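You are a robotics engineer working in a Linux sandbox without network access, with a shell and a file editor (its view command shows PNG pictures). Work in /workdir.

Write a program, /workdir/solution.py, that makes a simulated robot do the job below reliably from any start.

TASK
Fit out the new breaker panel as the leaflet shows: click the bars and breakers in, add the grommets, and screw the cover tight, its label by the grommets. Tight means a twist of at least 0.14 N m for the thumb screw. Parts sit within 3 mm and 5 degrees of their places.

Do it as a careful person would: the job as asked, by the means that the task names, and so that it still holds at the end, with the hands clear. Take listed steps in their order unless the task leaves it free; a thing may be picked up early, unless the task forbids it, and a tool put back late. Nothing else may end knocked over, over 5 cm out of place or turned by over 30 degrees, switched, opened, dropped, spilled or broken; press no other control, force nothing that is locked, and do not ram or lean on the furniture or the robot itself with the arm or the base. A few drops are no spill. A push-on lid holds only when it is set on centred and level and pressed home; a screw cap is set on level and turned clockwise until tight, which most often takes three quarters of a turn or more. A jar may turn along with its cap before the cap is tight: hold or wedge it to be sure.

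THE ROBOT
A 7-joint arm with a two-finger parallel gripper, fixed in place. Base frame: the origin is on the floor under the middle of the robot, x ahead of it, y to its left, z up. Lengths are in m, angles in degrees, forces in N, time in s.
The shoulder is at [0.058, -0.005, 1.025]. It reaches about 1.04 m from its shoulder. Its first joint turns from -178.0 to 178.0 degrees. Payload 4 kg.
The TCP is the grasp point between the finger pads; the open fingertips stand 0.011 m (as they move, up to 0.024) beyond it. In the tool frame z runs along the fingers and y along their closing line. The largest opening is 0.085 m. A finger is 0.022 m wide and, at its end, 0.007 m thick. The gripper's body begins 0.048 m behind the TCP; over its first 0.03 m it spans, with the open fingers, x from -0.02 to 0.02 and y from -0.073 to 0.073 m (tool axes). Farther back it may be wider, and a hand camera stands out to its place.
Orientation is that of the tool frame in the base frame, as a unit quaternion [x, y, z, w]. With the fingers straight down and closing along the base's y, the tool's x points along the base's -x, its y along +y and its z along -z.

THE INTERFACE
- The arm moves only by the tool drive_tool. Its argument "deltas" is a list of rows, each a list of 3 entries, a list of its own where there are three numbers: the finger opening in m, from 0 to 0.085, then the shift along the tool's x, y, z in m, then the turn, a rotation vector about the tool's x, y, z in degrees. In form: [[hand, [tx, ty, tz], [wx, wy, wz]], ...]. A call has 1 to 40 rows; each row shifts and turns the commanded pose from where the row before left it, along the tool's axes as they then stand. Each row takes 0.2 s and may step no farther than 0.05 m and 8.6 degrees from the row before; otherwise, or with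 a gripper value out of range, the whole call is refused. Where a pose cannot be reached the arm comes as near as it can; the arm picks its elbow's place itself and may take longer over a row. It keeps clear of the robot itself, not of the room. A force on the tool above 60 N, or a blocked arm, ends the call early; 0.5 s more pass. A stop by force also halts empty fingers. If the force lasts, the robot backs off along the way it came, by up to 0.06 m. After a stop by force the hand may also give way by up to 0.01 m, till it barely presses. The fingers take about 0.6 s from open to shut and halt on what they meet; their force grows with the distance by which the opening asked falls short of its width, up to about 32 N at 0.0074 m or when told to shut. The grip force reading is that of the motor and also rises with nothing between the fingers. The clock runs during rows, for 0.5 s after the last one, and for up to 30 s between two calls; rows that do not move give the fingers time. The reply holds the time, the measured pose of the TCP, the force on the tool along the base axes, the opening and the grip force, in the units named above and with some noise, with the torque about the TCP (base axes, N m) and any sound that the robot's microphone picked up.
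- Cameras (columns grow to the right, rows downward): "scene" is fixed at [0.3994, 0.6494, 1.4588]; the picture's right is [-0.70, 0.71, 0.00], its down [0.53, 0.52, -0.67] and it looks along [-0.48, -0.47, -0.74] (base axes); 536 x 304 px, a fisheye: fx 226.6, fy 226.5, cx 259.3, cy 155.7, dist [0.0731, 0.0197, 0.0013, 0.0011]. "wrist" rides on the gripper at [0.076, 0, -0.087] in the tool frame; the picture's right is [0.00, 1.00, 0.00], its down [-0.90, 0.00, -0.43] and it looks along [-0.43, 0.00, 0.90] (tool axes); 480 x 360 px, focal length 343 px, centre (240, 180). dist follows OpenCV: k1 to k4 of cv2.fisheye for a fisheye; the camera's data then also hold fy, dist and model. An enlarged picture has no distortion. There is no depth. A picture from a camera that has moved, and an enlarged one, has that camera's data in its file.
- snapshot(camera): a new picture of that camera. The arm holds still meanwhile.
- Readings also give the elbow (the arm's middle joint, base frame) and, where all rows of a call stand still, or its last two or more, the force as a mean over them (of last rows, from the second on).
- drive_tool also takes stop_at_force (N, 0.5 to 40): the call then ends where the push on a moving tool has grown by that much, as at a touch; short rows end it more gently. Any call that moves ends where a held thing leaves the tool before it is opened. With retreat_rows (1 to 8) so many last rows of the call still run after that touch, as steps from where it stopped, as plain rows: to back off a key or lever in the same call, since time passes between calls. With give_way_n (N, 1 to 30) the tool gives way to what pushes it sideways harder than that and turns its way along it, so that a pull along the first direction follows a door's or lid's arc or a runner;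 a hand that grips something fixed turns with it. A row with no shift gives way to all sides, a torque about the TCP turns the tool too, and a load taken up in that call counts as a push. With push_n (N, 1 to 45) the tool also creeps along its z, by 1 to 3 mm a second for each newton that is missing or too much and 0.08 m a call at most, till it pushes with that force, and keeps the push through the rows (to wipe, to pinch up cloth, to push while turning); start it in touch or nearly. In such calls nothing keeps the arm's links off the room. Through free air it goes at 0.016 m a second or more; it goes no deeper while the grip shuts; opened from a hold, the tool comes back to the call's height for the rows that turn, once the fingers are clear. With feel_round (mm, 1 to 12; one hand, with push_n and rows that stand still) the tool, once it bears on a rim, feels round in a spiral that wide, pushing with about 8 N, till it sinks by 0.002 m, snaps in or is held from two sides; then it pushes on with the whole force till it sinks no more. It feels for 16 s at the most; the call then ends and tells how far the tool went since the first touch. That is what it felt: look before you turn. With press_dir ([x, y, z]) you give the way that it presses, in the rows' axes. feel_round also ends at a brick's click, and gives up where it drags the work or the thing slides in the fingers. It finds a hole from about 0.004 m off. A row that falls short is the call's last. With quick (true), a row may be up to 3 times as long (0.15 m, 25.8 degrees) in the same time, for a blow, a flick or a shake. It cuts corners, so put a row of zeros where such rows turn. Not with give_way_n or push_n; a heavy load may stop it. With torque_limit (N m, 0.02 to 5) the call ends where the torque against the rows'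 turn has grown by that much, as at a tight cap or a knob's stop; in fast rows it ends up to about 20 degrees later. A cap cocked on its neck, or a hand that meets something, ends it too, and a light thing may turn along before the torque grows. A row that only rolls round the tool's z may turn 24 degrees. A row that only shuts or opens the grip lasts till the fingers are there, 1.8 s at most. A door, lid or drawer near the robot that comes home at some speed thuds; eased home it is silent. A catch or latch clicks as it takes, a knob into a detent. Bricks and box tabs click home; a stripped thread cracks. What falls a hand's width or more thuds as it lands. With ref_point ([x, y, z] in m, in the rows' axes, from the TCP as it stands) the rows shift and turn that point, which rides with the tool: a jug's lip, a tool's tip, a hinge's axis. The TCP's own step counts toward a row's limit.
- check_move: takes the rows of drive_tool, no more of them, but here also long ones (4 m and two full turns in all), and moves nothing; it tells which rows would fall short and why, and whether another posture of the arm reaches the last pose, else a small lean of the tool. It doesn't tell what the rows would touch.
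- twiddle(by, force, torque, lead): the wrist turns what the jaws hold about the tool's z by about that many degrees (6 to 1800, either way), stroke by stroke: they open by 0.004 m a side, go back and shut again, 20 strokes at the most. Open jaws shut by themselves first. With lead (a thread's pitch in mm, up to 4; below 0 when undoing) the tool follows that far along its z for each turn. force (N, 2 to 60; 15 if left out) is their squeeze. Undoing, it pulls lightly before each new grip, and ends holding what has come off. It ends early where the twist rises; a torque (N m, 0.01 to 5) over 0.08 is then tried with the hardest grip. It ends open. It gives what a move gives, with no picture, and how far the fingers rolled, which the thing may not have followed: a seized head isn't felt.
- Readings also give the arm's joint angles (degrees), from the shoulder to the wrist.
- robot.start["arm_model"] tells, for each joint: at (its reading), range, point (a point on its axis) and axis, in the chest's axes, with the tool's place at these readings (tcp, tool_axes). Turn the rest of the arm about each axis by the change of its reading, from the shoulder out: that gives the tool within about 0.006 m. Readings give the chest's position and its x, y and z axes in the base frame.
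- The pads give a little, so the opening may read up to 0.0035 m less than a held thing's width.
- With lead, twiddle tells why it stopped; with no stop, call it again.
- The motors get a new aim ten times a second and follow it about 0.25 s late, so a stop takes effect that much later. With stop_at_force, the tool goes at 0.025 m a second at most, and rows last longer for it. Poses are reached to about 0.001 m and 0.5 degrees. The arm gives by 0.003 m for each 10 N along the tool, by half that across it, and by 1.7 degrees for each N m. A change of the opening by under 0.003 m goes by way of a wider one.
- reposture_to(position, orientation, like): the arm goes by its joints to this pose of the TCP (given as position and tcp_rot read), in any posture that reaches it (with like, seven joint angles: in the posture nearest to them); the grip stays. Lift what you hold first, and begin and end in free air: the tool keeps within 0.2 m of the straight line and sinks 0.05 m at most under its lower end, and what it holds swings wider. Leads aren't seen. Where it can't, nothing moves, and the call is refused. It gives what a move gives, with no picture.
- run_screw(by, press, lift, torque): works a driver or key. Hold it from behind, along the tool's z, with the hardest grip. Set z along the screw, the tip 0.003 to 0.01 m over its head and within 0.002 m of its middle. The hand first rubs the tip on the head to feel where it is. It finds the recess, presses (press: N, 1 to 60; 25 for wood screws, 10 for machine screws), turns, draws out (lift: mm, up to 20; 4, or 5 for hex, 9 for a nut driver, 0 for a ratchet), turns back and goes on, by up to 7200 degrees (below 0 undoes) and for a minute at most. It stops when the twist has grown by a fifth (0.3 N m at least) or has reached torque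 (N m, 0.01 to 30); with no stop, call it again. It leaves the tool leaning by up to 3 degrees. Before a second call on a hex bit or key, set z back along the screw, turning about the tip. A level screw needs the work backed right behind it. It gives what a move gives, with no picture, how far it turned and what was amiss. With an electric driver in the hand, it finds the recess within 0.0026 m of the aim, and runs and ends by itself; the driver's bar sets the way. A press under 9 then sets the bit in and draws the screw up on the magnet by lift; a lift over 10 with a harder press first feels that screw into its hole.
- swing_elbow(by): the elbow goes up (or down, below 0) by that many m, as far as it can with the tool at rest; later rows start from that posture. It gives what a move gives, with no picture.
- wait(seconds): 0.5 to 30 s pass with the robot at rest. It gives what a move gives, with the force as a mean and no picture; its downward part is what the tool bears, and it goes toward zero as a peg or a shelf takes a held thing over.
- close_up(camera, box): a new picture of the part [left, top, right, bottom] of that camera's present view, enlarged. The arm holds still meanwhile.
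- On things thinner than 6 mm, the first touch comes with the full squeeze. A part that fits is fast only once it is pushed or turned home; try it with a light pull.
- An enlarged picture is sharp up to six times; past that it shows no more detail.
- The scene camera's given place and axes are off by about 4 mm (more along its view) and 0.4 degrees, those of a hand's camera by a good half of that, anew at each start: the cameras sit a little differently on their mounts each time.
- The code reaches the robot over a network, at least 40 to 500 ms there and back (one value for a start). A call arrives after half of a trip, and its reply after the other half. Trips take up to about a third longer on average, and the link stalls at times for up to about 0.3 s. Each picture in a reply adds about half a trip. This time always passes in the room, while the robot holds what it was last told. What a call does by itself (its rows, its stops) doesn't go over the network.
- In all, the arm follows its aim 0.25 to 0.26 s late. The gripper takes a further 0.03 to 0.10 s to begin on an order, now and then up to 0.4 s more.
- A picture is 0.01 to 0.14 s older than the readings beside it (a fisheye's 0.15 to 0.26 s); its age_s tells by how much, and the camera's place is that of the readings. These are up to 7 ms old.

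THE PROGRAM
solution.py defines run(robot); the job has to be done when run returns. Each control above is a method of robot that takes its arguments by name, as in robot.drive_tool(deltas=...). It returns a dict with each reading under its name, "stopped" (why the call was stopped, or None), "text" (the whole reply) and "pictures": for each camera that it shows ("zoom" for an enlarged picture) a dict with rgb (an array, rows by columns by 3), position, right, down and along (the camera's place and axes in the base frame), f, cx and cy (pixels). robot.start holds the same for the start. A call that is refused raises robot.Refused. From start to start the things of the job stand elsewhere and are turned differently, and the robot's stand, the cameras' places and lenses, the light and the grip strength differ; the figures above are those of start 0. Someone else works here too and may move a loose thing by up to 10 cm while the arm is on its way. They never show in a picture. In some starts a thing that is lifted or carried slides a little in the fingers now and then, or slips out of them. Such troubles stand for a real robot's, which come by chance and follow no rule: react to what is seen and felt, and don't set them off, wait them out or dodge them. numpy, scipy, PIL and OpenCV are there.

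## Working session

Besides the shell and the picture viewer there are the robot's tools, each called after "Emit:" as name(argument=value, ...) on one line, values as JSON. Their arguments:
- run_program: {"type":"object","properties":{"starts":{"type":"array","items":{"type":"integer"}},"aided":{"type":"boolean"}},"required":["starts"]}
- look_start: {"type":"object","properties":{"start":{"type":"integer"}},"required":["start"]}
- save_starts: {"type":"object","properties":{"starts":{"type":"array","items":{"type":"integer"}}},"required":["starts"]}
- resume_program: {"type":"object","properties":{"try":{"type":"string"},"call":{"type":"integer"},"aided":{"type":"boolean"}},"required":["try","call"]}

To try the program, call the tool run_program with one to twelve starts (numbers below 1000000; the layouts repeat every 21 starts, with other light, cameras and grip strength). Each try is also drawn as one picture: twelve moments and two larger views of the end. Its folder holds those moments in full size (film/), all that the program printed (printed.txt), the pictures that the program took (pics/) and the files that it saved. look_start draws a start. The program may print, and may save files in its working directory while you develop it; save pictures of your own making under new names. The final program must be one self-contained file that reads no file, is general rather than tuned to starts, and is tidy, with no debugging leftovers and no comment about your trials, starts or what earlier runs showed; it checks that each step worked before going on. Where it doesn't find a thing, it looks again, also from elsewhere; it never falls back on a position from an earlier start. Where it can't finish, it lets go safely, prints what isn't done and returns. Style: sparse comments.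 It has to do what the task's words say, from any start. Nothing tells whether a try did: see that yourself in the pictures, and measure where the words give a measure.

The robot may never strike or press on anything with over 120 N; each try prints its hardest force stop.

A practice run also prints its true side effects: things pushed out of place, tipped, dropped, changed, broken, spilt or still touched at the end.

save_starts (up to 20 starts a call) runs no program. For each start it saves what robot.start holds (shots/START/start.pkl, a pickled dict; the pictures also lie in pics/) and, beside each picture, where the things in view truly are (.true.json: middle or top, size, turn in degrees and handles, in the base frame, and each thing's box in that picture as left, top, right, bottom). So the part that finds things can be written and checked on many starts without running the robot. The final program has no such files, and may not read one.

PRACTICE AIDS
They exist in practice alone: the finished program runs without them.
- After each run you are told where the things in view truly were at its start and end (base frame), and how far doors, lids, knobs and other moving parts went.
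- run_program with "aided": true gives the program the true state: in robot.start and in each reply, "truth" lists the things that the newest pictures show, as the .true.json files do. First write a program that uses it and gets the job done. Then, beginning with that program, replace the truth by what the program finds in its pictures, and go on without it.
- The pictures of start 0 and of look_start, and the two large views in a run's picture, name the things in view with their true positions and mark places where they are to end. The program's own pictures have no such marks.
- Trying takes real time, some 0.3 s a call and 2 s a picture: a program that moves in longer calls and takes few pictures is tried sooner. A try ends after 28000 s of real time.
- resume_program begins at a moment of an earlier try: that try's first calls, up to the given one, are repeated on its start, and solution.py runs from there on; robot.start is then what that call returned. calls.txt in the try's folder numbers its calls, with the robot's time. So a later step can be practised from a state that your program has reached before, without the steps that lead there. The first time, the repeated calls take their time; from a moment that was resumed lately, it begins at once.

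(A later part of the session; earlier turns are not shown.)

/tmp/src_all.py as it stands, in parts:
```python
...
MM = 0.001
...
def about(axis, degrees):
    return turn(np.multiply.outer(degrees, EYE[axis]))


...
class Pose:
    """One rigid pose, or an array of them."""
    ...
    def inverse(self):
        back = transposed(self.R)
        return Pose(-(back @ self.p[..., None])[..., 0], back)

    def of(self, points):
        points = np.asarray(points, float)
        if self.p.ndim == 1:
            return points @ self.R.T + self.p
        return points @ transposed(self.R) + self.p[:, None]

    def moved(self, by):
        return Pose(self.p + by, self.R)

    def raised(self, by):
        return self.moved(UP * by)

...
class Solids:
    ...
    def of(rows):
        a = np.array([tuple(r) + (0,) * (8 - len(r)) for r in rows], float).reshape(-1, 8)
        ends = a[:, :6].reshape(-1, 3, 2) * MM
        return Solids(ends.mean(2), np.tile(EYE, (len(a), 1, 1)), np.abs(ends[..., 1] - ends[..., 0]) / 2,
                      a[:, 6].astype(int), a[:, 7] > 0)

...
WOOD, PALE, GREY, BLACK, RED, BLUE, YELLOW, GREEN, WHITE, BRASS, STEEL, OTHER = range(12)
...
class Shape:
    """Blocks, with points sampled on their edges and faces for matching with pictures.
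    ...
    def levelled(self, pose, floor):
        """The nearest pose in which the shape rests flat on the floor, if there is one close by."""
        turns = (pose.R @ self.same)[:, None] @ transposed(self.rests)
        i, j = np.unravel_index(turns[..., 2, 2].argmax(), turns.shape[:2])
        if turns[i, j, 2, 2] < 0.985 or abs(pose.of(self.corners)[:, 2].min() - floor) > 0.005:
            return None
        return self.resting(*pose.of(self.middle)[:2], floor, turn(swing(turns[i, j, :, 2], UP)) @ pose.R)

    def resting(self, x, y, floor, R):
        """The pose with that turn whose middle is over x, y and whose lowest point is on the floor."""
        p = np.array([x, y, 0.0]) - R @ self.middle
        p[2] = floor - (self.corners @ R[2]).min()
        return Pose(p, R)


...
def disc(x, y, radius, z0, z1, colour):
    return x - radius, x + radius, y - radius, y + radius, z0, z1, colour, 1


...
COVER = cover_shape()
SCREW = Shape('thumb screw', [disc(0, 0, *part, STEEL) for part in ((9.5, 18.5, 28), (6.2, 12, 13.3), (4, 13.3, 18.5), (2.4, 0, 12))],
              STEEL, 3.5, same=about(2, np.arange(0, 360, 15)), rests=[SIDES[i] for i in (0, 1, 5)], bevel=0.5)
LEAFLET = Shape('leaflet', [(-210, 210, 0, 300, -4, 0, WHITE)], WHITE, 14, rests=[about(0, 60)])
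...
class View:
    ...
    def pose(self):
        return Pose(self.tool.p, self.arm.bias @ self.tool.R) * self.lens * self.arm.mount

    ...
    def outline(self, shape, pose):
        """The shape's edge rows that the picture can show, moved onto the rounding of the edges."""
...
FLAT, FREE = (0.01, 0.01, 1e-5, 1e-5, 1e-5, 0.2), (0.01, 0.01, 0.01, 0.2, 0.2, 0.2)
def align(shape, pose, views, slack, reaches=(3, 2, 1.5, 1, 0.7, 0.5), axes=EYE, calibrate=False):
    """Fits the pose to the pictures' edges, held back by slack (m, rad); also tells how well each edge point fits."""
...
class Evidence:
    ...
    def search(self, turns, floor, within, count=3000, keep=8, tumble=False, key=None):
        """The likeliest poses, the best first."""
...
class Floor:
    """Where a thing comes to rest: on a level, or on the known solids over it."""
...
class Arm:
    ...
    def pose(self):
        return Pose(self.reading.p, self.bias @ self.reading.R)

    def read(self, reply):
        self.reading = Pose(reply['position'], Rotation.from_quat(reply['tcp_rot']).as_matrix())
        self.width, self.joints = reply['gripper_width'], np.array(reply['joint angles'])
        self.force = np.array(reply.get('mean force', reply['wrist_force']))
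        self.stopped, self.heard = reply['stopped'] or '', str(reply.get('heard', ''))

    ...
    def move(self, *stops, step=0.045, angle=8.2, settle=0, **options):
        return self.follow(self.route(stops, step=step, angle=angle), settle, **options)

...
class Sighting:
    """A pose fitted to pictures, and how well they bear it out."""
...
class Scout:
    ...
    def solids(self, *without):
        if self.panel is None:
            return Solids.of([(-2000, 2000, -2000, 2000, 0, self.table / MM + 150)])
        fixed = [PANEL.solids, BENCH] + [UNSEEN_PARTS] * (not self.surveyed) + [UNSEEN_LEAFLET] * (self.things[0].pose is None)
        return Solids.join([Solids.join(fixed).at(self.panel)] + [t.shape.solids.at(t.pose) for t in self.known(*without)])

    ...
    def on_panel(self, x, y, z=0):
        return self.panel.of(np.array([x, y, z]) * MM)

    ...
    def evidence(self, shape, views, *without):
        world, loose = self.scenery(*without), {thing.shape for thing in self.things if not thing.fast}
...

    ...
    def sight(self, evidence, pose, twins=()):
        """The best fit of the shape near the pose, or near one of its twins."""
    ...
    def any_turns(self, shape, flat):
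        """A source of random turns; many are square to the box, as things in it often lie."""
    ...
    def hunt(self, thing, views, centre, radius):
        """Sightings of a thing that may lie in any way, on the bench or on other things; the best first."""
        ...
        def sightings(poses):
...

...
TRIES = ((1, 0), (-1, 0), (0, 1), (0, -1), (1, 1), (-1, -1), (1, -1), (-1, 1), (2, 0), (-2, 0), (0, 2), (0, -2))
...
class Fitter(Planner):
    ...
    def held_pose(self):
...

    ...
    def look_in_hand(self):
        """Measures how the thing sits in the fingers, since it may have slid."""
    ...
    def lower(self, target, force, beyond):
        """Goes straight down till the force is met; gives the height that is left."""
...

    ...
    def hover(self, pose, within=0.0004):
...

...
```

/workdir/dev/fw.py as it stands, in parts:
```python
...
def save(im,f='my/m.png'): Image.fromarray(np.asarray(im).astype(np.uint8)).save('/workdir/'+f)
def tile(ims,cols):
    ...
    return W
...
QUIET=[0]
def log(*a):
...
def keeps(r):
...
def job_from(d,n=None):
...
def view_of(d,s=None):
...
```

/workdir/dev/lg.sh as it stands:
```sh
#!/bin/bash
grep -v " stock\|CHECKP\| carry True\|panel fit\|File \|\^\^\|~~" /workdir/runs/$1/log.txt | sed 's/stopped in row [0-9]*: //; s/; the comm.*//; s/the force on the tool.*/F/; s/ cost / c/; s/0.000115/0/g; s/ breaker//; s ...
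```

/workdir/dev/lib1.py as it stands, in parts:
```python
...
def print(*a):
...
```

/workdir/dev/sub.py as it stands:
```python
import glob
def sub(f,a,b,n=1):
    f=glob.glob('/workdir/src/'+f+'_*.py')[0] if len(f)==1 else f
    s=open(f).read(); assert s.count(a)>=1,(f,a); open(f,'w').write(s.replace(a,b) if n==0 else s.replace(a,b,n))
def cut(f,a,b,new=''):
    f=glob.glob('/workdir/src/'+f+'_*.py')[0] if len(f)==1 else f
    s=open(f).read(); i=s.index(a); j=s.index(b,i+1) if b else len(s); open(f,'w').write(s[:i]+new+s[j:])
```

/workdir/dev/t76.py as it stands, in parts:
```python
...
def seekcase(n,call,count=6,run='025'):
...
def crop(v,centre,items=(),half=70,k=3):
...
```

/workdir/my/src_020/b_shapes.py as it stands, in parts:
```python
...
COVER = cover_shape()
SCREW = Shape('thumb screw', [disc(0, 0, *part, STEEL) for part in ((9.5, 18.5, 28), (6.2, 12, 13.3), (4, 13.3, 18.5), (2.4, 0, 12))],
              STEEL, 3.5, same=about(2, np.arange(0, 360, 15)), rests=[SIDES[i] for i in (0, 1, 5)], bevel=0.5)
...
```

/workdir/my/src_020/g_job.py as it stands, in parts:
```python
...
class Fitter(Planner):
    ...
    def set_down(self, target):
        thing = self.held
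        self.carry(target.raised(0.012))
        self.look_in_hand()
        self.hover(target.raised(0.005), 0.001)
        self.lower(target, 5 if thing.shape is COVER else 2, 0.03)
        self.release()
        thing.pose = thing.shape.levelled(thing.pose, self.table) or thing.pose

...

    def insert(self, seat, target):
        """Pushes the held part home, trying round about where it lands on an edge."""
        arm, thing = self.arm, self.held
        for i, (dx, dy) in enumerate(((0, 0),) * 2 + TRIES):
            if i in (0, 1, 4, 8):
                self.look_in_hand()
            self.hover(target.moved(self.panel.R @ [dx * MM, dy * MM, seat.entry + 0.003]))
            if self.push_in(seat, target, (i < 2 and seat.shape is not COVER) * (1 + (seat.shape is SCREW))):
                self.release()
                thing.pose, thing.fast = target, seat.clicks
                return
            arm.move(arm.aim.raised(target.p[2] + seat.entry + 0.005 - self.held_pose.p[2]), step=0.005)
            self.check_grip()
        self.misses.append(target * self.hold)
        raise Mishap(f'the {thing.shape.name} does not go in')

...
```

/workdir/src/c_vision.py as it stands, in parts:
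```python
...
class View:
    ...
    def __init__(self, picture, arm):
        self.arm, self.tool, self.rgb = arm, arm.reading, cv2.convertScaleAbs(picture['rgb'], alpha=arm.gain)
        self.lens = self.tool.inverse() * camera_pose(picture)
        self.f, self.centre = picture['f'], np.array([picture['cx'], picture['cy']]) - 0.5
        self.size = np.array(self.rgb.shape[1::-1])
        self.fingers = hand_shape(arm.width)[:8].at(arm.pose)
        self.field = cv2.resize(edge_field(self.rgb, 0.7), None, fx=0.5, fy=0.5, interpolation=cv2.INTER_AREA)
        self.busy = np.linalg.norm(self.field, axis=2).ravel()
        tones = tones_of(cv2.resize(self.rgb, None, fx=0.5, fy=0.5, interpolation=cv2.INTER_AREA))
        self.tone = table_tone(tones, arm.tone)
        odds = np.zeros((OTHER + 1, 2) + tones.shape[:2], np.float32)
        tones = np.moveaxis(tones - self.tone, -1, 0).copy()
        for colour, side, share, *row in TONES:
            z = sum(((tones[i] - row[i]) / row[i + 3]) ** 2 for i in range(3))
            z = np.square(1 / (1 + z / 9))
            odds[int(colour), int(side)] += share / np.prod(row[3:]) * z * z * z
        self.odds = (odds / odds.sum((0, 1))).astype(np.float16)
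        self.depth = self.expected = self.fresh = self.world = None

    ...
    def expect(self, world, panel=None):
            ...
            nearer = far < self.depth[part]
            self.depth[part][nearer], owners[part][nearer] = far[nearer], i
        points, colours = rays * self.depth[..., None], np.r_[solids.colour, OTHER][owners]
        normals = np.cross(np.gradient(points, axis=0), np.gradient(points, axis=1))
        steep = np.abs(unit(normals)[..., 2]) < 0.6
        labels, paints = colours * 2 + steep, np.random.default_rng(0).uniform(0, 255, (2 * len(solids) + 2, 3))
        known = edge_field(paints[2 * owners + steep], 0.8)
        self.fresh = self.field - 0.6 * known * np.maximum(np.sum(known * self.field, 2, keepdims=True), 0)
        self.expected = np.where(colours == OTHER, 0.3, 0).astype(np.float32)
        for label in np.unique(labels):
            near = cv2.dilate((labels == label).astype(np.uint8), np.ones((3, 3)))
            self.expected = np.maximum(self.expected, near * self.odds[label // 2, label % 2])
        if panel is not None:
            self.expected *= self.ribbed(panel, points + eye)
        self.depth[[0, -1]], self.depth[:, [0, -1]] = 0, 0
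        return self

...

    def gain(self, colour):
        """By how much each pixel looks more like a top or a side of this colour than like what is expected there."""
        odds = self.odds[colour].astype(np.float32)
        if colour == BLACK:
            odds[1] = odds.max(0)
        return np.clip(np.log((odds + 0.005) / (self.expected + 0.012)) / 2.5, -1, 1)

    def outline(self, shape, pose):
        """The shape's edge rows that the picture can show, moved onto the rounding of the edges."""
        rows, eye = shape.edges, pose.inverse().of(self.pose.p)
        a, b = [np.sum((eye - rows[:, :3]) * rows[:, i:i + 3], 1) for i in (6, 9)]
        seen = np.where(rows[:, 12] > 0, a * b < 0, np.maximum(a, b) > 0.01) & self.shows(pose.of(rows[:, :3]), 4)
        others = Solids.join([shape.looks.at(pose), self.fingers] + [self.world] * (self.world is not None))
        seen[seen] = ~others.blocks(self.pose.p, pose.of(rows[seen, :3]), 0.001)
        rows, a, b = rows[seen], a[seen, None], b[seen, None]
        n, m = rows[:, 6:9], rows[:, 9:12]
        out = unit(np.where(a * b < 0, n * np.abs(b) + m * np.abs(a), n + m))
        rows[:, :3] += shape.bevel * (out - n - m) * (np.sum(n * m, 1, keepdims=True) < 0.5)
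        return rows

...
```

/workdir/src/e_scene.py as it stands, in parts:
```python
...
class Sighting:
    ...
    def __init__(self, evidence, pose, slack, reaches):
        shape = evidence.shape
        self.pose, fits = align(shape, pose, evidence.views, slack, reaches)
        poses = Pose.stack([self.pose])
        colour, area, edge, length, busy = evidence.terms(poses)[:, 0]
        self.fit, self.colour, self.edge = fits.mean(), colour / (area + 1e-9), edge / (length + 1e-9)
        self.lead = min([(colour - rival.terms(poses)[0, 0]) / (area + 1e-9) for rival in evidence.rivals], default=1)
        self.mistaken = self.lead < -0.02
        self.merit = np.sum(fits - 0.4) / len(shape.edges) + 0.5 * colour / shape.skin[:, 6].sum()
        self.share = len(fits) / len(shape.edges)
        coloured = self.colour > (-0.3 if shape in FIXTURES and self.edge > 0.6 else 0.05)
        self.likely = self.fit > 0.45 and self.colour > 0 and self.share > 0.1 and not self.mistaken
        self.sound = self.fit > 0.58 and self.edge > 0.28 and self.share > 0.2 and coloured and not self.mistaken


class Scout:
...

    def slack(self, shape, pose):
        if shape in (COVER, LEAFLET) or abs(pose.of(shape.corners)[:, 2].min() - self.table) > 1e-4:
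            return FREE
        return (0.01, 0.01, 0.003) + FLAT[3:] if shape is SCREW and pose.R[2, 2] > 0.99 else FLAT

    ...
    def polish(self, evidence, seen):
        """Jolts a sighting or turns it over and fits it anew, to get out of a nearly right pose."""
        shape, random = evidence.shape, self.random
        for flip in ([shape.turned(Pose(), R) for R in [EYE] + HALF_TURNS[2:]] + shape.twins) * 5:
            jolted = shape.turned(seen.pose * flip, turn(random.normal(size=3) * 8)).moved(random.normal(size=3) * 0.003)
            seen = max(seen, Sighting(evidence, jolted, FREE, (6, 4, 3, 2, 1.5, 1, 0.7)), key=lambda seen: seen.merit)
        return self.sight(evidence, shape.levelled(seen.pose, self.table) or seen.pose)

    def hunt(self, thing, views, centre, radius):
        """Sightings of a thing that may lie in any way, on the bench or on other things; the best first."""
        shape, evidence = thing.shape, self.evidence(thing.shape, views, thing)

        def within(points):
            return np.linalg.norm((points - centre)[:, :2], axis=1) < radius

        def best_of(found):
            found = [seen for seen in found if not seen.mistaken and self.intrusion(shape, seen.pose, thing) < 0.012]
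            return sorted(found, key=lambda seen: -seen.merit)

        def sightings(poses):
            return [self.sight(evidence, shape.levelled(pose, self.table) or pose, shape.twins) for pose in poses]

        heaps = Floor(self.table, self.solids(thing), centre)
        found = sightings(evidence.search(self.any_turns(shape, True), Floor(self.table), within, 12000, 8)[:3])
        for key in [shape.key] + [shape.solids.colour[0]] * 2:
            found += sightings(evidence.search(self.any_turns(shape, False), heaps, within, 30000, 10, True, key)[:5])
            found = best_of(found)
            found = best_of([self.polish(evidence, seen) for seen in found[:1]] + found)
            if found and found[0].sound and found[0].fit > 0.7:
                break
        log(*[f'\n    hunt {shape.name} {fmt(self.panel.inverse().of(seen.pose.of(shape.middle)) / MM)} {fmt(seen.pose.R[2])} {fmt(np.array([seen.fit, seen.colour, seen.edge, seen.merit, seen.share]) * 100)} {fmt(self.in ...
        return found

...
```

```bash
cd /workdir/dev; python3 - <<'E'
from sub import *
sub('c',"self.depth = self.expected = self.fresh = self.world = None","self.depth = self.expected = self.fresh = self.grey = self.world = None")
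sub('c',"        self.expected = np.where(colours == OTHER, 0.3, 0).astype(np.float32)\n",
"        self.grey = cv2.erode((labels == 2 * GREY).astype(np.uint8), np.ones((3, 3)))\n        self.expected = np.where(colours == OTHER, 0.3, 0).astype(np.float32)\n")
cut('c',"    def gain(self, colour):","    def outline(",'''    def gain(self, colour):
        """By how much each pixel looks more like a top or a side of this colour than like what is expected there.
        Steel on grey shows by its glints."""
        odds = self.odds[colour].astype(np.float32)
        if colour == BLACK:
            odds[1] = odds.max(0)
        gain = np.log((odds + 0.005) / (self.expected + 0.012)) / 2.5
        if colour == STEEL:
            glints = cv2.blur(np.linalg.norm(self.fresh, axis=2), (3, 3)) / 0.12 - 1
            gain = np.where(self.grey, np.maximum(gain, glints), gain)
        return np.clip(gain, -1, 1)

''')
E
cat > t77.py <<'E'
__name__='x'; exec(open('/workdir/dev/t76.py').read())
ims=[]
for n,c in ((200,617),(202,461),(210,501)):
    s,t,vs=seekcase(n,c,4); spot=np.r_[t.last[:2],s.table+0.03]
    for k in (2,4):
        t0=time.time(); f=s.hunt(t,vs[:k],spot,0.2); print(time.time()-t0)
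    ev=s.evidence(SCREW,vs,t)
    for v in vs[:2]:
        ims.append(crop(v,t.last,[(SCREW,f[0].pose)],50,4))
        g=v.gain(STEEL)[1]; v.rgb=cv2.resize(np.dstack([(g*127+127).astype(np.uint8)]*3),None,fx=2,fy=2); ims.append(crop(v,t.last,[],100,2))
save(tile(ims,4))
E
OMP_NUM_THREADS=1 python3 t77.py
```

```text
    hunt thumb screw [-126.4 79.3 68.2] [-0.436 -0.110 0.893] [71.4 82.2 33.3 33.5 45.6] 1.95 
    hunt thumb screw [-126.2 79.4 67.8] [-0.437 -0.125 0.891] [71.2 83.1 35.9 33.0 43.5] 2.55 
    hunt thumb screw [-121.1 80.2 68.8] [0.081 -0.509 0.857] [67.9 87.0 24.7 31.8 41.5] 1.98 
    hunt thumb screw [-120.3 77.6 71.1] [-0.025 -0.776 0.630] [64.1 88.7 20.7 31.4 44.4] 2.65
6.911338567733765

    hunt thumb screw [-124.7 78.3 86.6] [0.158 0.238 -0.958] [67.5 91.5 29.6 81.0 131.9] -0.431 
    hunt thumb screw [-124.7 78.2 86.7] [0.135 0.269 -0.954] [66.8 90.9 29.0 79.6 129.4] -0.499 
    hunt thumb screw [-125.0 78.8 85.2] [0.122 0.271 -0.955] [66.1 92.8 32.8 79.4 128.6] 0.943 
    hunt thumb screw [-125.0 78.7 85.5] [0.127 0.262 -0.957] [66.1 92.8 32.6 78.9 126.6] 0.56
19.288726806640625

    hunt thumb screw [125.7 81.7 84.1] [0.091 0.058 -0.994] [67.2 95.5 28.9 41.0 64.1] 0.242 
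    hunt thumb screw [125.7 81.6 84.2] [0.088 0.052 -0.995] [67.8 95.4 28.9 41.0 62.9] 0.0239 
    hunt thumb screw [125.1 81.2 84.2] [0.374 0.057 -0.926] [65.0 91.3 14.9 40.1 64.9] 1.84 
    hunt thumb screw [125.6 78.9 84.9] [0.286 0.081 -0.955] [67.1 94.4 30.8 39.2 64.9] 0.97
12.368366003036499

    hunt thumb screw [125.9 79.4 85.9] [0.108 0.168 -0.980] [64.8 87.5 28.3 74.5 128.2] -0.588 
    hunt thumb screw [125.9 79.4 86.0] [0.105 0.177 -0.979] [64.8 87.5 28.8 74.4 127.4] -0.669 
    hunt thumb screw [126.0 79.6 86.0] [0.125 0.197 -0.972] [65.0 84.4 29.6 74.3 132.3] -0.352 
    hunt thumb screw [125.7 79.3 85.4] [-0.054 -0.273 -0.960] [64.2 86.0 28.6 74.0 131.5] 0.15
25.159559965133667

    hunt thumb screw [174.2 91.2 13.6] [-0.000 -0.000 -1.000] [83.9 70.4 45.3 30.6 44.0] -0.817 
    hunt thumb screw [174.4 91.2 13.6] [-0.000 -0.000 -1.000] [81.9 63.4 47.8 28.8 44.4] -1.12 
    hunt thumb screw [174.4 91.2 13.6] [0.000 0.000 -1.000] [82.3 61.6 45.9 27.7 44.0] -2.9 
    hunt thumb screw [171.0 89.2 16.4] [0.410 0.199 -0.890] [78.1 54.2 42.6 24.0 42.3] -1.02
5.090941429138184

    hunt thumb screw [174.3 91.3 13.6] [0.000 -0.000 -1.000] [84.2 63.1 47.8 62.3 91.5] -1.27 
    hunt thumb screw [174.3 91.2 13.6] [-0.000 0.000 -1.000] [84.2 61.4 47.6 62.2 92.7] -1.04 
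    hunt thumb screw [174.3 91.3 13.6] [-0.000 -0.000 -1.000] [84.4 59.4 47.4 60.3 89.9] -0.905 
    hunt thumb screw [177.0 93.8 7.7] [-0.845 -0.194 0.498] [63.8 10.3 23.6 24.2 85.9] 2.34
8.097069025039673
```

View /workdir/my/m.png

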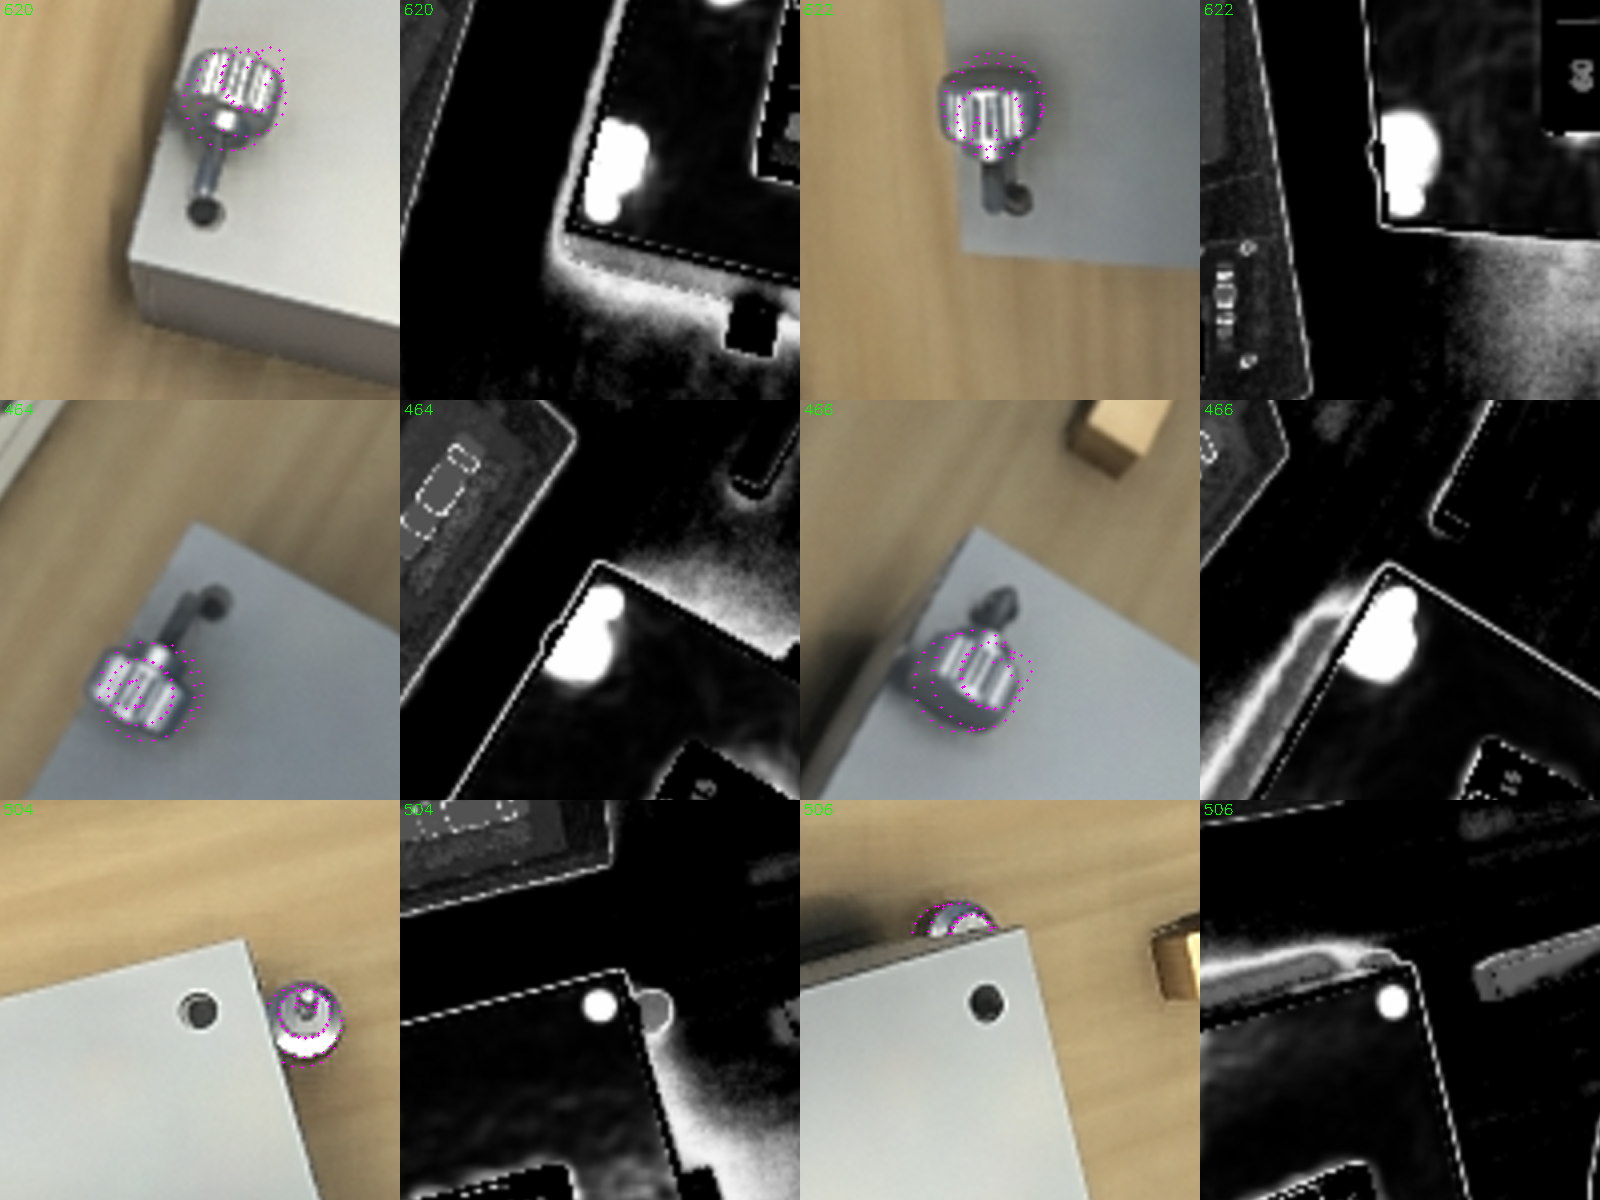

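```bash
cd /workdir/dev; cat > t78.py <<'E'
__name__='x'; exec(open('/workdir/dev/t76.py').read())
ims=[]
for n,c,mid,yaw in ((200,617,(-130,83),0),(202,461,(130,83),180)):
    s,t,vs=seekcase(n,c,6); ev=s.evidence(SCREW,vs,t); best=None
    rng=np.random.default_rng(0)
    for i in range(60):
        P=SCREW.resting(*s.on_panel(*(mid+rng.normal(size=2)*3))[:2],s.table+0.0694,about(2,s.panel.yaw+yaw+rng.normal()*10)@about(1,90))
        f=Sighting(ev,P,FLAT,(3,2,1.5,1,.7))
        if best is None or f.merit>best.merit: best=f
    f=best; print(s.panel.inverse().of(f.pose.of(SCREW.middle))/MM,f.fit,f.colour,f.edge,f.merit,f.share)
    g=Sighting(ev,f.pose,FREE,(2,1.5,1,.7)); print(s.panel.inverse().of(g.pose.of(SCREW.middle))/MM,g.pose.R[2],g.fit,g.colour,g.edge,g.merit,g.share)
    for v in vs[:4]: ims.append(crop(v,f.pose.of(SCREW.middle),[(SCREW,f.pose)],25,8))
save(tile(ims,4))
E
OMP_NUM_THREADS=1 python3 t78.py
```

```text
[-133.31   82.02   78.5 ] 0.7419255873603039 0.9508268913205905 0.22427175412831962 1.361400781695643 1.9758064516129032
[-133.22   81.94   78.26] [-1.    0.    0.03] 0.7520597790328627 0.9503124862382184 0.22572072471308915 1.375593479773059 1.9556451612903225
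[134.06  82.04  78.5 ] 0.6507913781468145 0.8895014937532437 0.2258821746609066 0.7190048424692101 1.2419354838709677
[134.    82.28  78.05] [-1.   -0.    0.01] 0.6541879566352301 0.8810433045342353 0.228408522174552 0.7141571597718099 1.221774193548387
```

View /workdir/my/m.png

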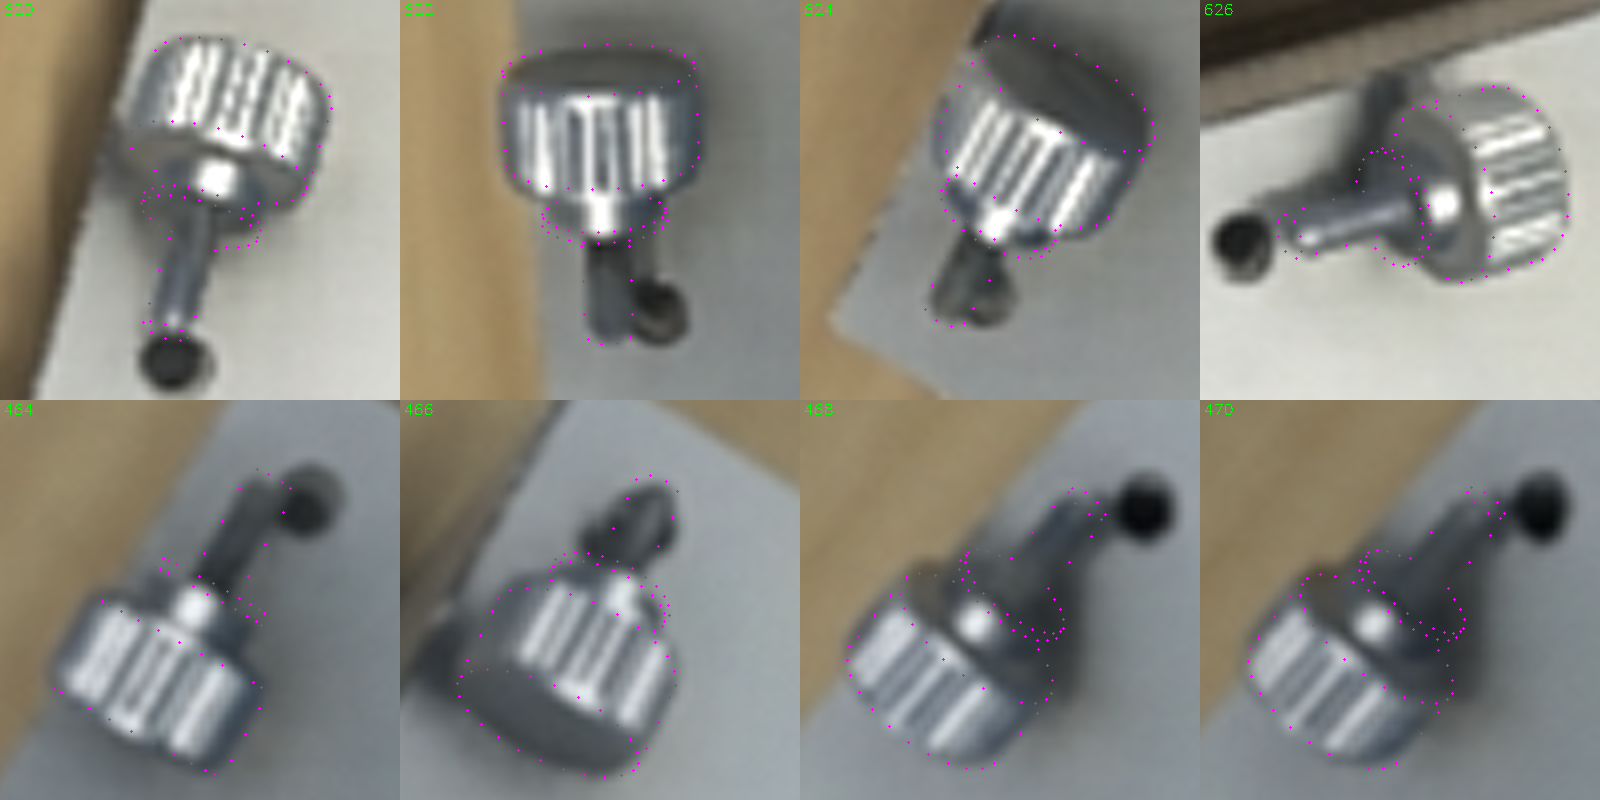

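```bash
cd /workdir/dev; cat > t79.py <<'E'
__name__='x'; exec(open('/workdir/dev/t76.py').read())
QUIET[0]=1
cases=[]
for n,c,mid,yaw in ((200,617,(-133.3,82),0),(202,461,(134,82),180)):
    s,t,vs=seekcase(n,c,6); ev=s.evidence(SCREW,vs,t); best=None
    rng=np.random.default_rng(0)
    for i in range(12):
        P=SCREW.resting(*s.on_panel(*(mid+rng.normal(size=2)*.5))[:2],s.table+0.0694,about(2,s.panel.yaw+yaw+rng.normal()*10)@about(1,90))
        f=Sighting(ev,P,FLAT,(3,2,1.5,1,.7))
        if best is None or f.merit>best.merit: best=f
    cases.append((vs,best.pose,'lying'))
for n in (204,205,207,209,201):
    for d in keeps(f'/workdir/runs/025_start{n}'):
        if d['shape']=='thumb screw' and d['kind']=='inspect':
            s=job_from(d); P=Pose(*d['pose']); t=min([t for t in s.things if t.shape is SCREW],key=lambda t:np.linalg.norm(t.pose.p-P.p)); v=view_of(d,s); s.evidence(SCREW,[v],t); cases.append(([v],P,'up'))
def mk(rh,zh,rc,zc,rt,bev):
    return Shape('s',[disc(0,0,*p,STEEL) for p in ((rh,zh,28),(rc,zc,zh),(rt,0,zc))],STEEL,3.5,bevel=bev)
def ev(sh):
    r=[align(sh,P,vs,FLAT,(1.5,1,.7,.5))[1].mean() for vs,P,k in cases]; return np.round([r[0],r[1],np.mean(r[2:])],3)
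print('old',ev(SCREW))
base=[9.5,18.5,5.5,14,2.3,.5]
for i,vals in enumerate(((9,9.25,9.5,9.75),(17.5,18,18.5,19),(4.5,5,5.5,6,6.5),(13,13.5,14,14.5),(2,2.3,2.6),(0,.5,1))):
    for x in vals:
        b=list(base); b[i]=x; print(b,ev(mk(*b)))
E
OMP_NUM_THREADS=1 python3 t79.py
```

```text
old [0.73 0.66 0.82]
[9, 18.5, 5.5, 14, 2.3, 0.5] [0.74 0.64 0.82]
[9.25, 18.5, 5.5, 14, 2.3, 0.5] [0.75 0.64 0.83]
[9.5, 18.5, 5.5, 14, 2.3, 0.5] [0.77 0.66 0.82]
[9.75, 18.5, 5.5, 14, 2.3, 0.5] [0.78 0.67 0.77]
[9.5, 17.5, 5.5, 14, 2.3, 0.5] [0.76 0.64 0.84]
[9.5, 18, 5.5, 14, 2.3, 0.5] [0.77 0.66 0.83]
[9.5, 18.5, 5.5, 14, 2.3, 0.5] [0.77 0.66 0.82]
[9.5, 19, 5.5, 14, 2.3, 0.5] [0.75 0.66 0.81]
[9.5, 18.5, 4.5, 14, 2.3, 0.5] [0.75 0.65 0.82]
[9.5, 18.5, 5, 14, 2.3, 0.5] [0.76 0.65 0.82]
[9.5, 18.5, 5.5, 14, 2.3, 0.5] [0.77 0.66 0.82]
[9.5, 18.5, 6, 14, 2.3, 0.5] [0.77 0.68 0.82]
[9.5, 18.5, 6.5, 14, 2.3, 0.5] [0.77 0.69 0.82]
[9.5, 18.5, 5.5, 13, 2.3, 0.5] [0.79 0.68 0.82]
[9.5, 18.5, 5.5, 13.5, 2.3, 0.5] [0.79 0.67 0.82]
[9.5, 18.5, 5.5, 14, 2.3, 0.5] [0.77 0.66 0.82]
[9.5, 18.5, 5.5, 14.5, 2.3, 0.5] [0.73 0.62 0.82]
[9.5, 18.5, 5.5, 14, 2, 0.5] [0.77 0.66 0.82]
[9.5, 18.5, 5.5, 14, 2.3, 0.5] [0.77 0.66 0.82]
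[9.5, 18.5, 5.5, 14, 2.6, 0.5] [0.77 0.66 0.82]
[9.5, 18.5, 5.5, 14, 2.3, 0] [0.78 0.67 0.81]
[9.5, 18.5, 5.5, 14, 2.3, 0.5] [0.77 0.66 0.82]
[9.5, 18.5, 5.5, 14, 2.3, 1] [0.74 0.65 0.82]
```

```bash
cd /workdir/dev; python3 - <<'E'
from sub import *
sub('b',"((9.5, 18.5, 28), (6.2, 12, 13.3), (4, 13.3, 18.5), (2.4, 0, 12))","((9.5, 18.5, 28), (6, 13.3, 18.5), (2.4, 0, 13.3))")
sub('e','''    def slack(self, shape, pose):
        if shape in (COVER, LEAFLET) or abs(pose.of(shape.corners)[:, 2].min() - self.table) > 1e-4:''','''    def levels(self):
        """The heights on which things can lie flat: the bench's, and the cover's once it is on."""
        return np.array([self.table] + [t.pose.p[2] + 0.003 for t in self.things if t.shape is COVER and t.placed])

    def settled(self, shape, pose):
        level = min(self.levels(), key=lambda level: abs(pose.of(shape.corners)[:, 2].min() - level))
        return shape.levelled(pose, level) or pose

    def slack(self, shape, pose):
        if shape in (COVER, LEAFLET) or np.abs(pose.of(shape.corners)[:, 2].min() - self.levels()).min() > 1e-4:''')
sub('e',"self.sight(evidence, shape.levelled(seen.pose, self.table) or seen.pose)","self.sight(evidence, self.settled(shape, seen.pose))")
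sub('e',"self.sight(evidence, shape.levelled(pose, self.table) or pose, shape.twins)","self.sight(evidence, self.settled(shape, pose), shape.twins)")
sub('e','''        heaps = Floor(self.table, self.solids(thing), centre)
        found = sightings(evidence.search(self.any_turns(shape, True), Floor(self.table), within, 12000, 8)[:3])
''','''        heaps, found = Floor(self.table, self.solids(thing), centre), []
        for level in self.levels():
            found += sightings(evidence.search(self.any_turns(shape, True), Floor(level), within, 12000, 8)[:3])
''')
sub('g',"thing.pose = thing.shape.levelled(thing.pose, self.table) or thing.pose","thing.pose = self.settled(thing.shape, thing.pose)")
E
OMP_NUM_THREADS=1 python3 t77.py
```

```text
    hunt thumb screw [-133.7 81.8 78.5] [-1.000 -0.000 -0.000] [79.7 86.6 31.6 44.1 58.9] 2.37e-05 
    hunt thumb screw [-133.7 81.8 78.5] [-1.000 0.000 0.000] [79.6 86.6 31.5 44.0 58.9] 1.55e-05 
    hunt thumb screw [-124.7 77.9 86.3] [0.251 0.173 -0.952] [72.1 95.1 32.8 43.4 62.9] 0.0258 
    hunt thumb screw [-124.6 77.8 86.8] [-0.335 -0.087 -0.938] [73.4 89.7 33.6 43.3 64.7] -0.687
6.575324296951294

    hunt thumb screw [-133.7 81.9 78.5] [-1.000 -0.000 -0.000] [78.8 91.6 30.7 91.1 118.8] 4.68e-06 
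    hunt thumb screw [-133.7 81.9 78.5] [-1.000 0.000 0.000] [78.4 91.6 30.9 90.7 118.8] -3.55e-06 
    hunt thumb screw [-125.2 78.7 85.1] [-0.125 -0.244 -0.962] [67.1 95.7 27.8 83.9 130.4] 0.86 
    hunt thumb screw [-123.3 82.0 83.0] [-0.000 -0.000 -1.000] [59.7 87.6 24.0 69.1 123.2] 6.77e-07
11.829953670501709

    hunt thumb screw [124.7 78.0 83.7] [0.300 0.439 -0.847] [65.5 98.5 28.9 42.0 66.1] 4.16 
    hunt thumb screw [124.7 78.2 84.7] [0.435 -0.167 -0.885] [68.7 97.0 31.1 41.8 60.7] 2.4 
    hunt thumb screw [134.2 82.1 78.5] [-1.000 0.000 0.000] [83.1 93.3 33.8 41.3 48.7] 1.02e-05 
    hunt thumb screw [125.4 78.8 85.5] [-0.085 -0.317 -0.945] [68.7 93.6 35.2 40.7 64.3] 0.578
13.13194727897644

    hunt thumb screw [125.3 78.5 85.2] [0.298 0.225 -0.928] [65.4 84.0 28.3 75.6 129.0] 1.74 
    hunt thumb screw [125.2 78.5 85.0] [0.292 0.235 -0.927] [64.7 82.6 27.3 74.2 129.0] 1.97 
    hunt thumb screw [125.3 78.6 85.1] [0.290 0.200 -0.936] [63.9 87.0 28.4 74.2 125.4] 1.68 
    hunt thumb screw [125.3 78.3 85.6] [0.385 0.115 -0.916] [64.3 83.6 29.2 74.1 130.8] 0.93
20.718953132629395

    hunt thumb screw [174.7 91.5 13.6] [-0.000 -0.000 -1.000] [85.2 67.4 49.4 28.9 41.1] -3.19 
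    hunt thumb screw [174.7 91.6 13.6] [-0.000 -0.000 -1.000] [82.2 69.0 49.4 28.3 41.1] -2.85 
    hunt thumb screw [174.6 91.6 13.6] [0.000 -0.000 -1.000] [82.0 66.2 52.2 27.2 40.6] -3.55 
    hunt thumb screw [174.3 84.9 20.0] [0.254 0.604 -0.755] [71.8 44.8 36.0 18.0 35.3] -0.93
7.0482964515686035

    hunt thumb screw [174.6 91.5 13.6] [-0.000 0.000 -1.000] [82.4 61.0 48.1 59.3 89.7] -1.31 
    hunt thumb screw [174.6 91.5 13.6] [0.000 0.000 -1.000] [83.4 56.6 48.1 58.7 88.8] -2.01 
    hunt thumb screw [174.6 91.4 13.6] [-0.000 0.000 -1.000] [82.6 55.4 48.4 58.0 89.7] -1.33 
    hunt thumb screw [174.5 91.5 13.6] [-0.000 -0.000 -1.000] [82.5 57.6 48.1 56.2 84.8] -1.44
9.630626916885376
```

```bash
cd /workdir/dev; python3 - <<'E'
from sub import *
sub('e','''        self.merit = np.sum(fits - 0.4) / len(shape.edges) + 0.5 * colour / shape.skin[:, 6].sum()
''','''        self.merit = np.sum(fits - 0.4) / len(shape.edges) + 0.5 * colour / shape.skin[:, 6].sum()
        if slack is FREE:
            # The smaller a thing, the likelier it fits some tilted pose by chance.
            self.merit /= 1 + 0.003 / shape.radius
''')
sub('g','''    def insert(self, seat, target):
        """Pushes the held part home, trying round about where it lands on an edge."""
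        arm, thing = self.arm, self.held
        for i, (dx, dy) in enumerate(((0, 0),) * 2 + TRIES):
            if i in (0, 1, 4, 8):
                self.look_in_hand()
''','''    def tap_cover(self, seat, target):
        """Feels how far a screw stands out of the fingers, which a look along it can't tell."""
        arm = self.arm
        spot = target.moved(self.panel.R @ [-0.009 * np.sign(seat.spot[0]), 0, seat.entry - MM])
        self.hover(spot.raised(0.011), 0.001)
        left = self.lower(spot, seat.push, 0.008)
        self.hold = self.held_pose.raised(-left).inverse() * arm.pose
        arm.move(arm.aim.raised(0.004))

    def insert(self, seat, target):
        """Pushes the held part home, trying round about where it lands on an edge."""
        arm, thing = self.arm, self.held
        for i, (dx, dy) in enumerate(((0, 0),) * 2 + TRIES):
            if i in (0, 1, 4, 8):
                self.tap_cover(seat, target) if seat.shape is SCREW else self.look_in_hand()
''')
E
OMP_NUM_THREADS=1 python3 t77.py | grep -v "^$" | awk 'NR%5==1||NR%5==2'; ./lg.sh 025_start210 | tail -5;  ./lg.sh 025_start206 | grep -v "review\|fixture\|twins" | sed -n '/^509 /,/FILLED 19/p' | awk '!/^    hunt/ || !(p~/^    hunt/) {print} {p=$0}' | cut -c1-150 | head -70
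```

```text
    hunt thumb screw [-133.7 81.8 78.5] [-1.000 -0.000 -0.000] [79.7 86.6 31.6 44.1 58.9] 2.37e-05 
    hunt thumb screw [-133.7 81.8 78.5] [-1.000 0.000 0.000] [79.6 86.6 31.5 44.0 58.9] 1.55e-05 
    hunt thumb screw [-133.7 81.9 78.5] [-1.000 -0.000 -0.000] [78.8 91.6 30.7 91.1 118.8] 4.68e-06 
    hunt thumb screw [-133.7 81.9 78.5] [-1.000 0.000 0.000] [78.4 91.6 30.9 90.7 118.8] -3.55e-06 
    hunt thumb screw [134.2 82.1 78.5] [-1.000 0.000 0.000] [83.1 93.3 33.8 41.3 48.7] 1.02e-05 
    hunt thumb screw [134.2 82.1 78.5] [-1.000 -0.000 -0.000] [83.1 93.3 33.4 41.3 48.7] 2.56e-06 
    hunt thumb screw [134.4 82.2 78.5] [-1.000 0.000 0.000] [70.5 83.9 27.1 73.5 111.2] 1.53e-05 
    hunt thumb screw [134.4 82.3 78.5] [-1.000 -0.000 -0.000] [70.1 83.9 26.8 73.1 111.2] 7.08e-06 
    hunt thumb screw [174.7 91.5 13.6] [-0.000 -0.000 -1.000] [85.2 67.4 49.4 28.9 41.1] -3.19 
    hunt thumb screw [174.7 91.5 13.6] [0.000 -0.000 -1.000] [84.7 67.4 49.4 28.7 41.1] -3.19 
    hunt thumb screw [174.6 91.5 13.6] [0.000 -0.000 -1.000] [82.4 61.0 48.2 59.4 90.2] -1.31 
    hunt thumb screw [174.6 91.5 13.6] [-0.000 0.000 -1.000] [82.4 61.0 48.1 59.3 89.7] -1.31 
540 1137/178  grip 18.6 [0.397 -0.545 0.272] [-0.1 0.540 0.810]
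543 1142/179  in hand thumb screw 0.809 0.836 [-0.7 -1.1 -2.6] [0 0.230 0]
550 1153/179  lower [0.023 0.339 0.384] [-0.1 2.1 0.5]  F
554 1158/179  verify 0.745 0.151 0.331 [-0.023 -0.158 -0.216] [0.290 -0.096 0.001]
554 1158/179 FILLED 18
509 970/191  carry False [-0.5 1.3 0.0] [0.0771 0.129 0.136 0.136 0.13 0.123] the held thing left the tool
509 970/191  DROP thumb screw [-68.8 -131.2 95.9] 0.0075 
510 972/191 MISHAP the thumb screw slipped out of the fingers
515 978/201 
    hunt thumb screw [-43.1 -135.1 13.6] [0 0 -1.0] [81.7 58.5 52.3 41.3 65.3] -26.7 
519 993/209 
    hunt thumb screw [-43.1 -135.0 13.6] [0 0 -1.0] [85.3 43.0 50.8 40.0 65.7] -30 
519 993/216 move thumb screw [-388.5 -103.6 16.1] c11 w 0.019 hold [7.0 -4.0 -0.7] [-0.433 0.250 0.866] lean 30 60
521 1013/216  inspect thumb screw 0.726 0.325 0.29 [0.694 0.894 0] 0.00937
527 1022/216  grip 18.8 [0.624 -0.809 -0.089] [-0.130 -0.2 -0.230]
531 1036/217  in hand thumb screw 0.681 0.655 [-0.370 -0.1 -0.167] [0 0.055 0]
535 1042/217  lower [0.1 0.2 -3.1] [0.6 0.6 0.7]  F
538 1046/218 move thumb screw final c3.05 w 0.019 hold [13.4 -7.7 40.1] [-0.433 0.250 -0.866] lean 60 30
540 1054/219  inspect thumb screw 0.803 0.366 0.367 [-2.0 0.7 0.0] 1.19
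546 1063/219  grip 18.7 [0.118 -0.546 -0.019] [0.010 -0.1 0.240]
549 1068/219  in hand thumb screw 0.766 0.778 [0.304 0.177 0.392] [0 0.001 0]
556 1078/219  lower [0.482 0.943 0.102] [0 0.1 -0.3]  F
560 1083/220  verify 0.757 0.656 0.324 [-0.057 0.147 0.770] [-0.182 -0.087 0.001]
560 1083/220 FILLED 16
560 1083/220 move thumb screw final c0.975 w 0.019 hold [-9.8 -2.6 40.8] [0.483 0.129 -0.866] lean 30 30
562 1089/221  inspect thumb screw 0.71 0.547 0.515 [-0.408 0.347 0] -0.712
567 1097/221  grip 7.4 [-0.088 -0.256 0.117] [-0.3 -0.4 2.1]
570 1101/221 MISHAP the thumb screw was missed
575 1108/229 
    hunt thumb screw [197.0 -148.7 13.6] [0 0 -1.0] [76.3 50.6 49.9 37.0 69.4] -30 
579 1121/237 
    hunt thumb screw [197.0 -148.4 13.6] [0 0 -1.0] [81.2 35.3 48.4 34.7 62.9] -30 
579 1121/243 move thumb screw [-263.5 -96.4 16.1] c13.8 w 0.019 hold [7.8 2.1 -0.7] [-0.483 -0.129 0.866] lean 30 60
581 1140/244  inspect thumb screw 0.75 0.515 0.39 [0.510 0.152 0] 0.0305
586 1147/244  grip 18.7 [0.618 -0.560 0.111] [0.220 -0.310 0.270]
589 1156/245  in hand thumb screw 0.667 0.685 [-0.151 0.039 -0.028] [0 0.047 0]
593 1161/245  lower [-0.8 -0.5 -3.1] [0.6 -0.1 0.6]  F
596 1166/253 move thumb screw [-513.5 -103.6 16.1] c5.67 w 0.019 hold [20.1 5.4 28.2] [-0.966 -0.259 0] lean 0 0
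598 1181/254  inspect thumb screw 0.649 0.359 0.219 [-4.3 -1.9 -0.0] 3.58
604 1189/254  grip 19.1 [0.769 0.269 -0.541] [-0.120 0.440 -0.110]
607 1194/254  in hand thumb screw 0.598 0.599 [0.059 0.015 0.064] [0 -0.009 0]
611 1200/254  lower [0.2 -0.0 -7.0] [0 0.4 0.2]  F
614 1205/255 move thumb screw final c3.19 w 0.019 hold [15.0 4.0 40.1] [-0.483 -0.129 -0.866] lean 60 30
616 1208/255  inspect thumb screw 0.796 0.624 0.311 [-0.863 0.261 0] 1.49
622 1217/255  grip 18.1 [0.220 -0.064 0.381] [0.180 -0.070 0.190]
623 1226/255  carry False [0.420 -0.070 -0.150] [0.0497 0.149 0.158 0.16 0.16 0.156 0.133 0.122] fell short
626 1228/256  in hand thumb screw 0.674 0.733 [0.223 0.126 0.743] [0 0.031 0]
633 1238/256  lower [0.466 0.920 -0.413] [0.9 0.4 0.5]  F
637 1242/256  verify 0.715 -0.251 0.31 [0.078 -0.115 0.880] [0.156 -0.040 0]
637 1242/256 FILLED 17
637 1242/257 move thumb screw final c0.138 w 0.019 hold [-5.0 0.0 39.3] [0 0 -1.0] lean 0 0
639 1250/258  inspect thumb screw 0.727 0.72 0.307 [-0.439 0.394 0] 0.342
644 1258/258  grip 18.9 [0.347 0.290 0.463] [0.170 0.150 0.2]
647 1262/258  in hand thumb screw 0.743 0.769 [0.086 0.091 0.021] [0 0.031 0]
654 1271/258  lower [-0.249 -0.059 0.615] [0 -0.1 -0.3]  F
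658 1276/259  verify 0.812 -0.0339 0.347 [0.077 -0.153 -0.050] [0.402 0.001 0]
658 1276/259 FILLED 18
658 1276/260 move thumb screw final c0.565 w 0.019 hold [-0.3 0.0 43.7] [0.259 0 -0.966] lean 15 15
660 1282/260  inspect thumb screw 0.818 0.252 0.398 [-0.001 0.154 0] 0125
666 1291/260  grip 18.7 [-0.007 -0.325 -0.542] [0.040 -0.230 0.080]
667 1294/260  carry False [0.1 0.9 0.8] [0.0814 0.137 0.15 0.15 0.135 0.125] the held thing left the tool
667 1294/260  DROP thumb screw [49.6 -133.4 98.7] 0.0074 
668 1295/260 MISHAP the thumb screw slipped out of the fingers
673 1302/271 
    hunt thumb screw [189.0 -134.2 15.5] [-0.003 0.152 -0.988] [82.7 56.7 44.1 42.1 65.7] -30 
677 1318/281 
    hunt thumb screw [190.1 -133.4 13.6] [0 0 -1.0] [82.9 58.3 54.7 42.1 64.1] -30 
677 1318/290 move thumb screw [-263.5 -96.4 16.1] c13.6 w 0.019 hold [7.8 -2.1 -0.7] [-0.483 0.129 0.866] lean 30 60
679 1340/290  inspect thumb screw 0.793 0.456 0.313 [1.2 0.0 -0.0] 0.013
685 1348/290  grip 19.1 [-0.253 -0.734 -0.189] [-0.050 -0.190 0.1]
688 1358/292  in hand thumb screw 0.696 0.699 [-0.079 0.019 0.007] [0 0.053 0]
691 1363/292  lower [0.1 1.7 -3.2] [-0.4 -0.1 0.6]  F
694 1367/300 move thumb screw [-513.5 -103.6 16.1] c5.67 w 0.019 hold [20.1 -5.4 28.3] [-0.966 0.259 0] lean 0 0
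696 1378/300  inspect thumb screw 0.487 -0.354 0.0932 [-1.1 -1.0 -0.0] 2.08
696 1378/300 MISHAP the thumb screw is not where it was
```

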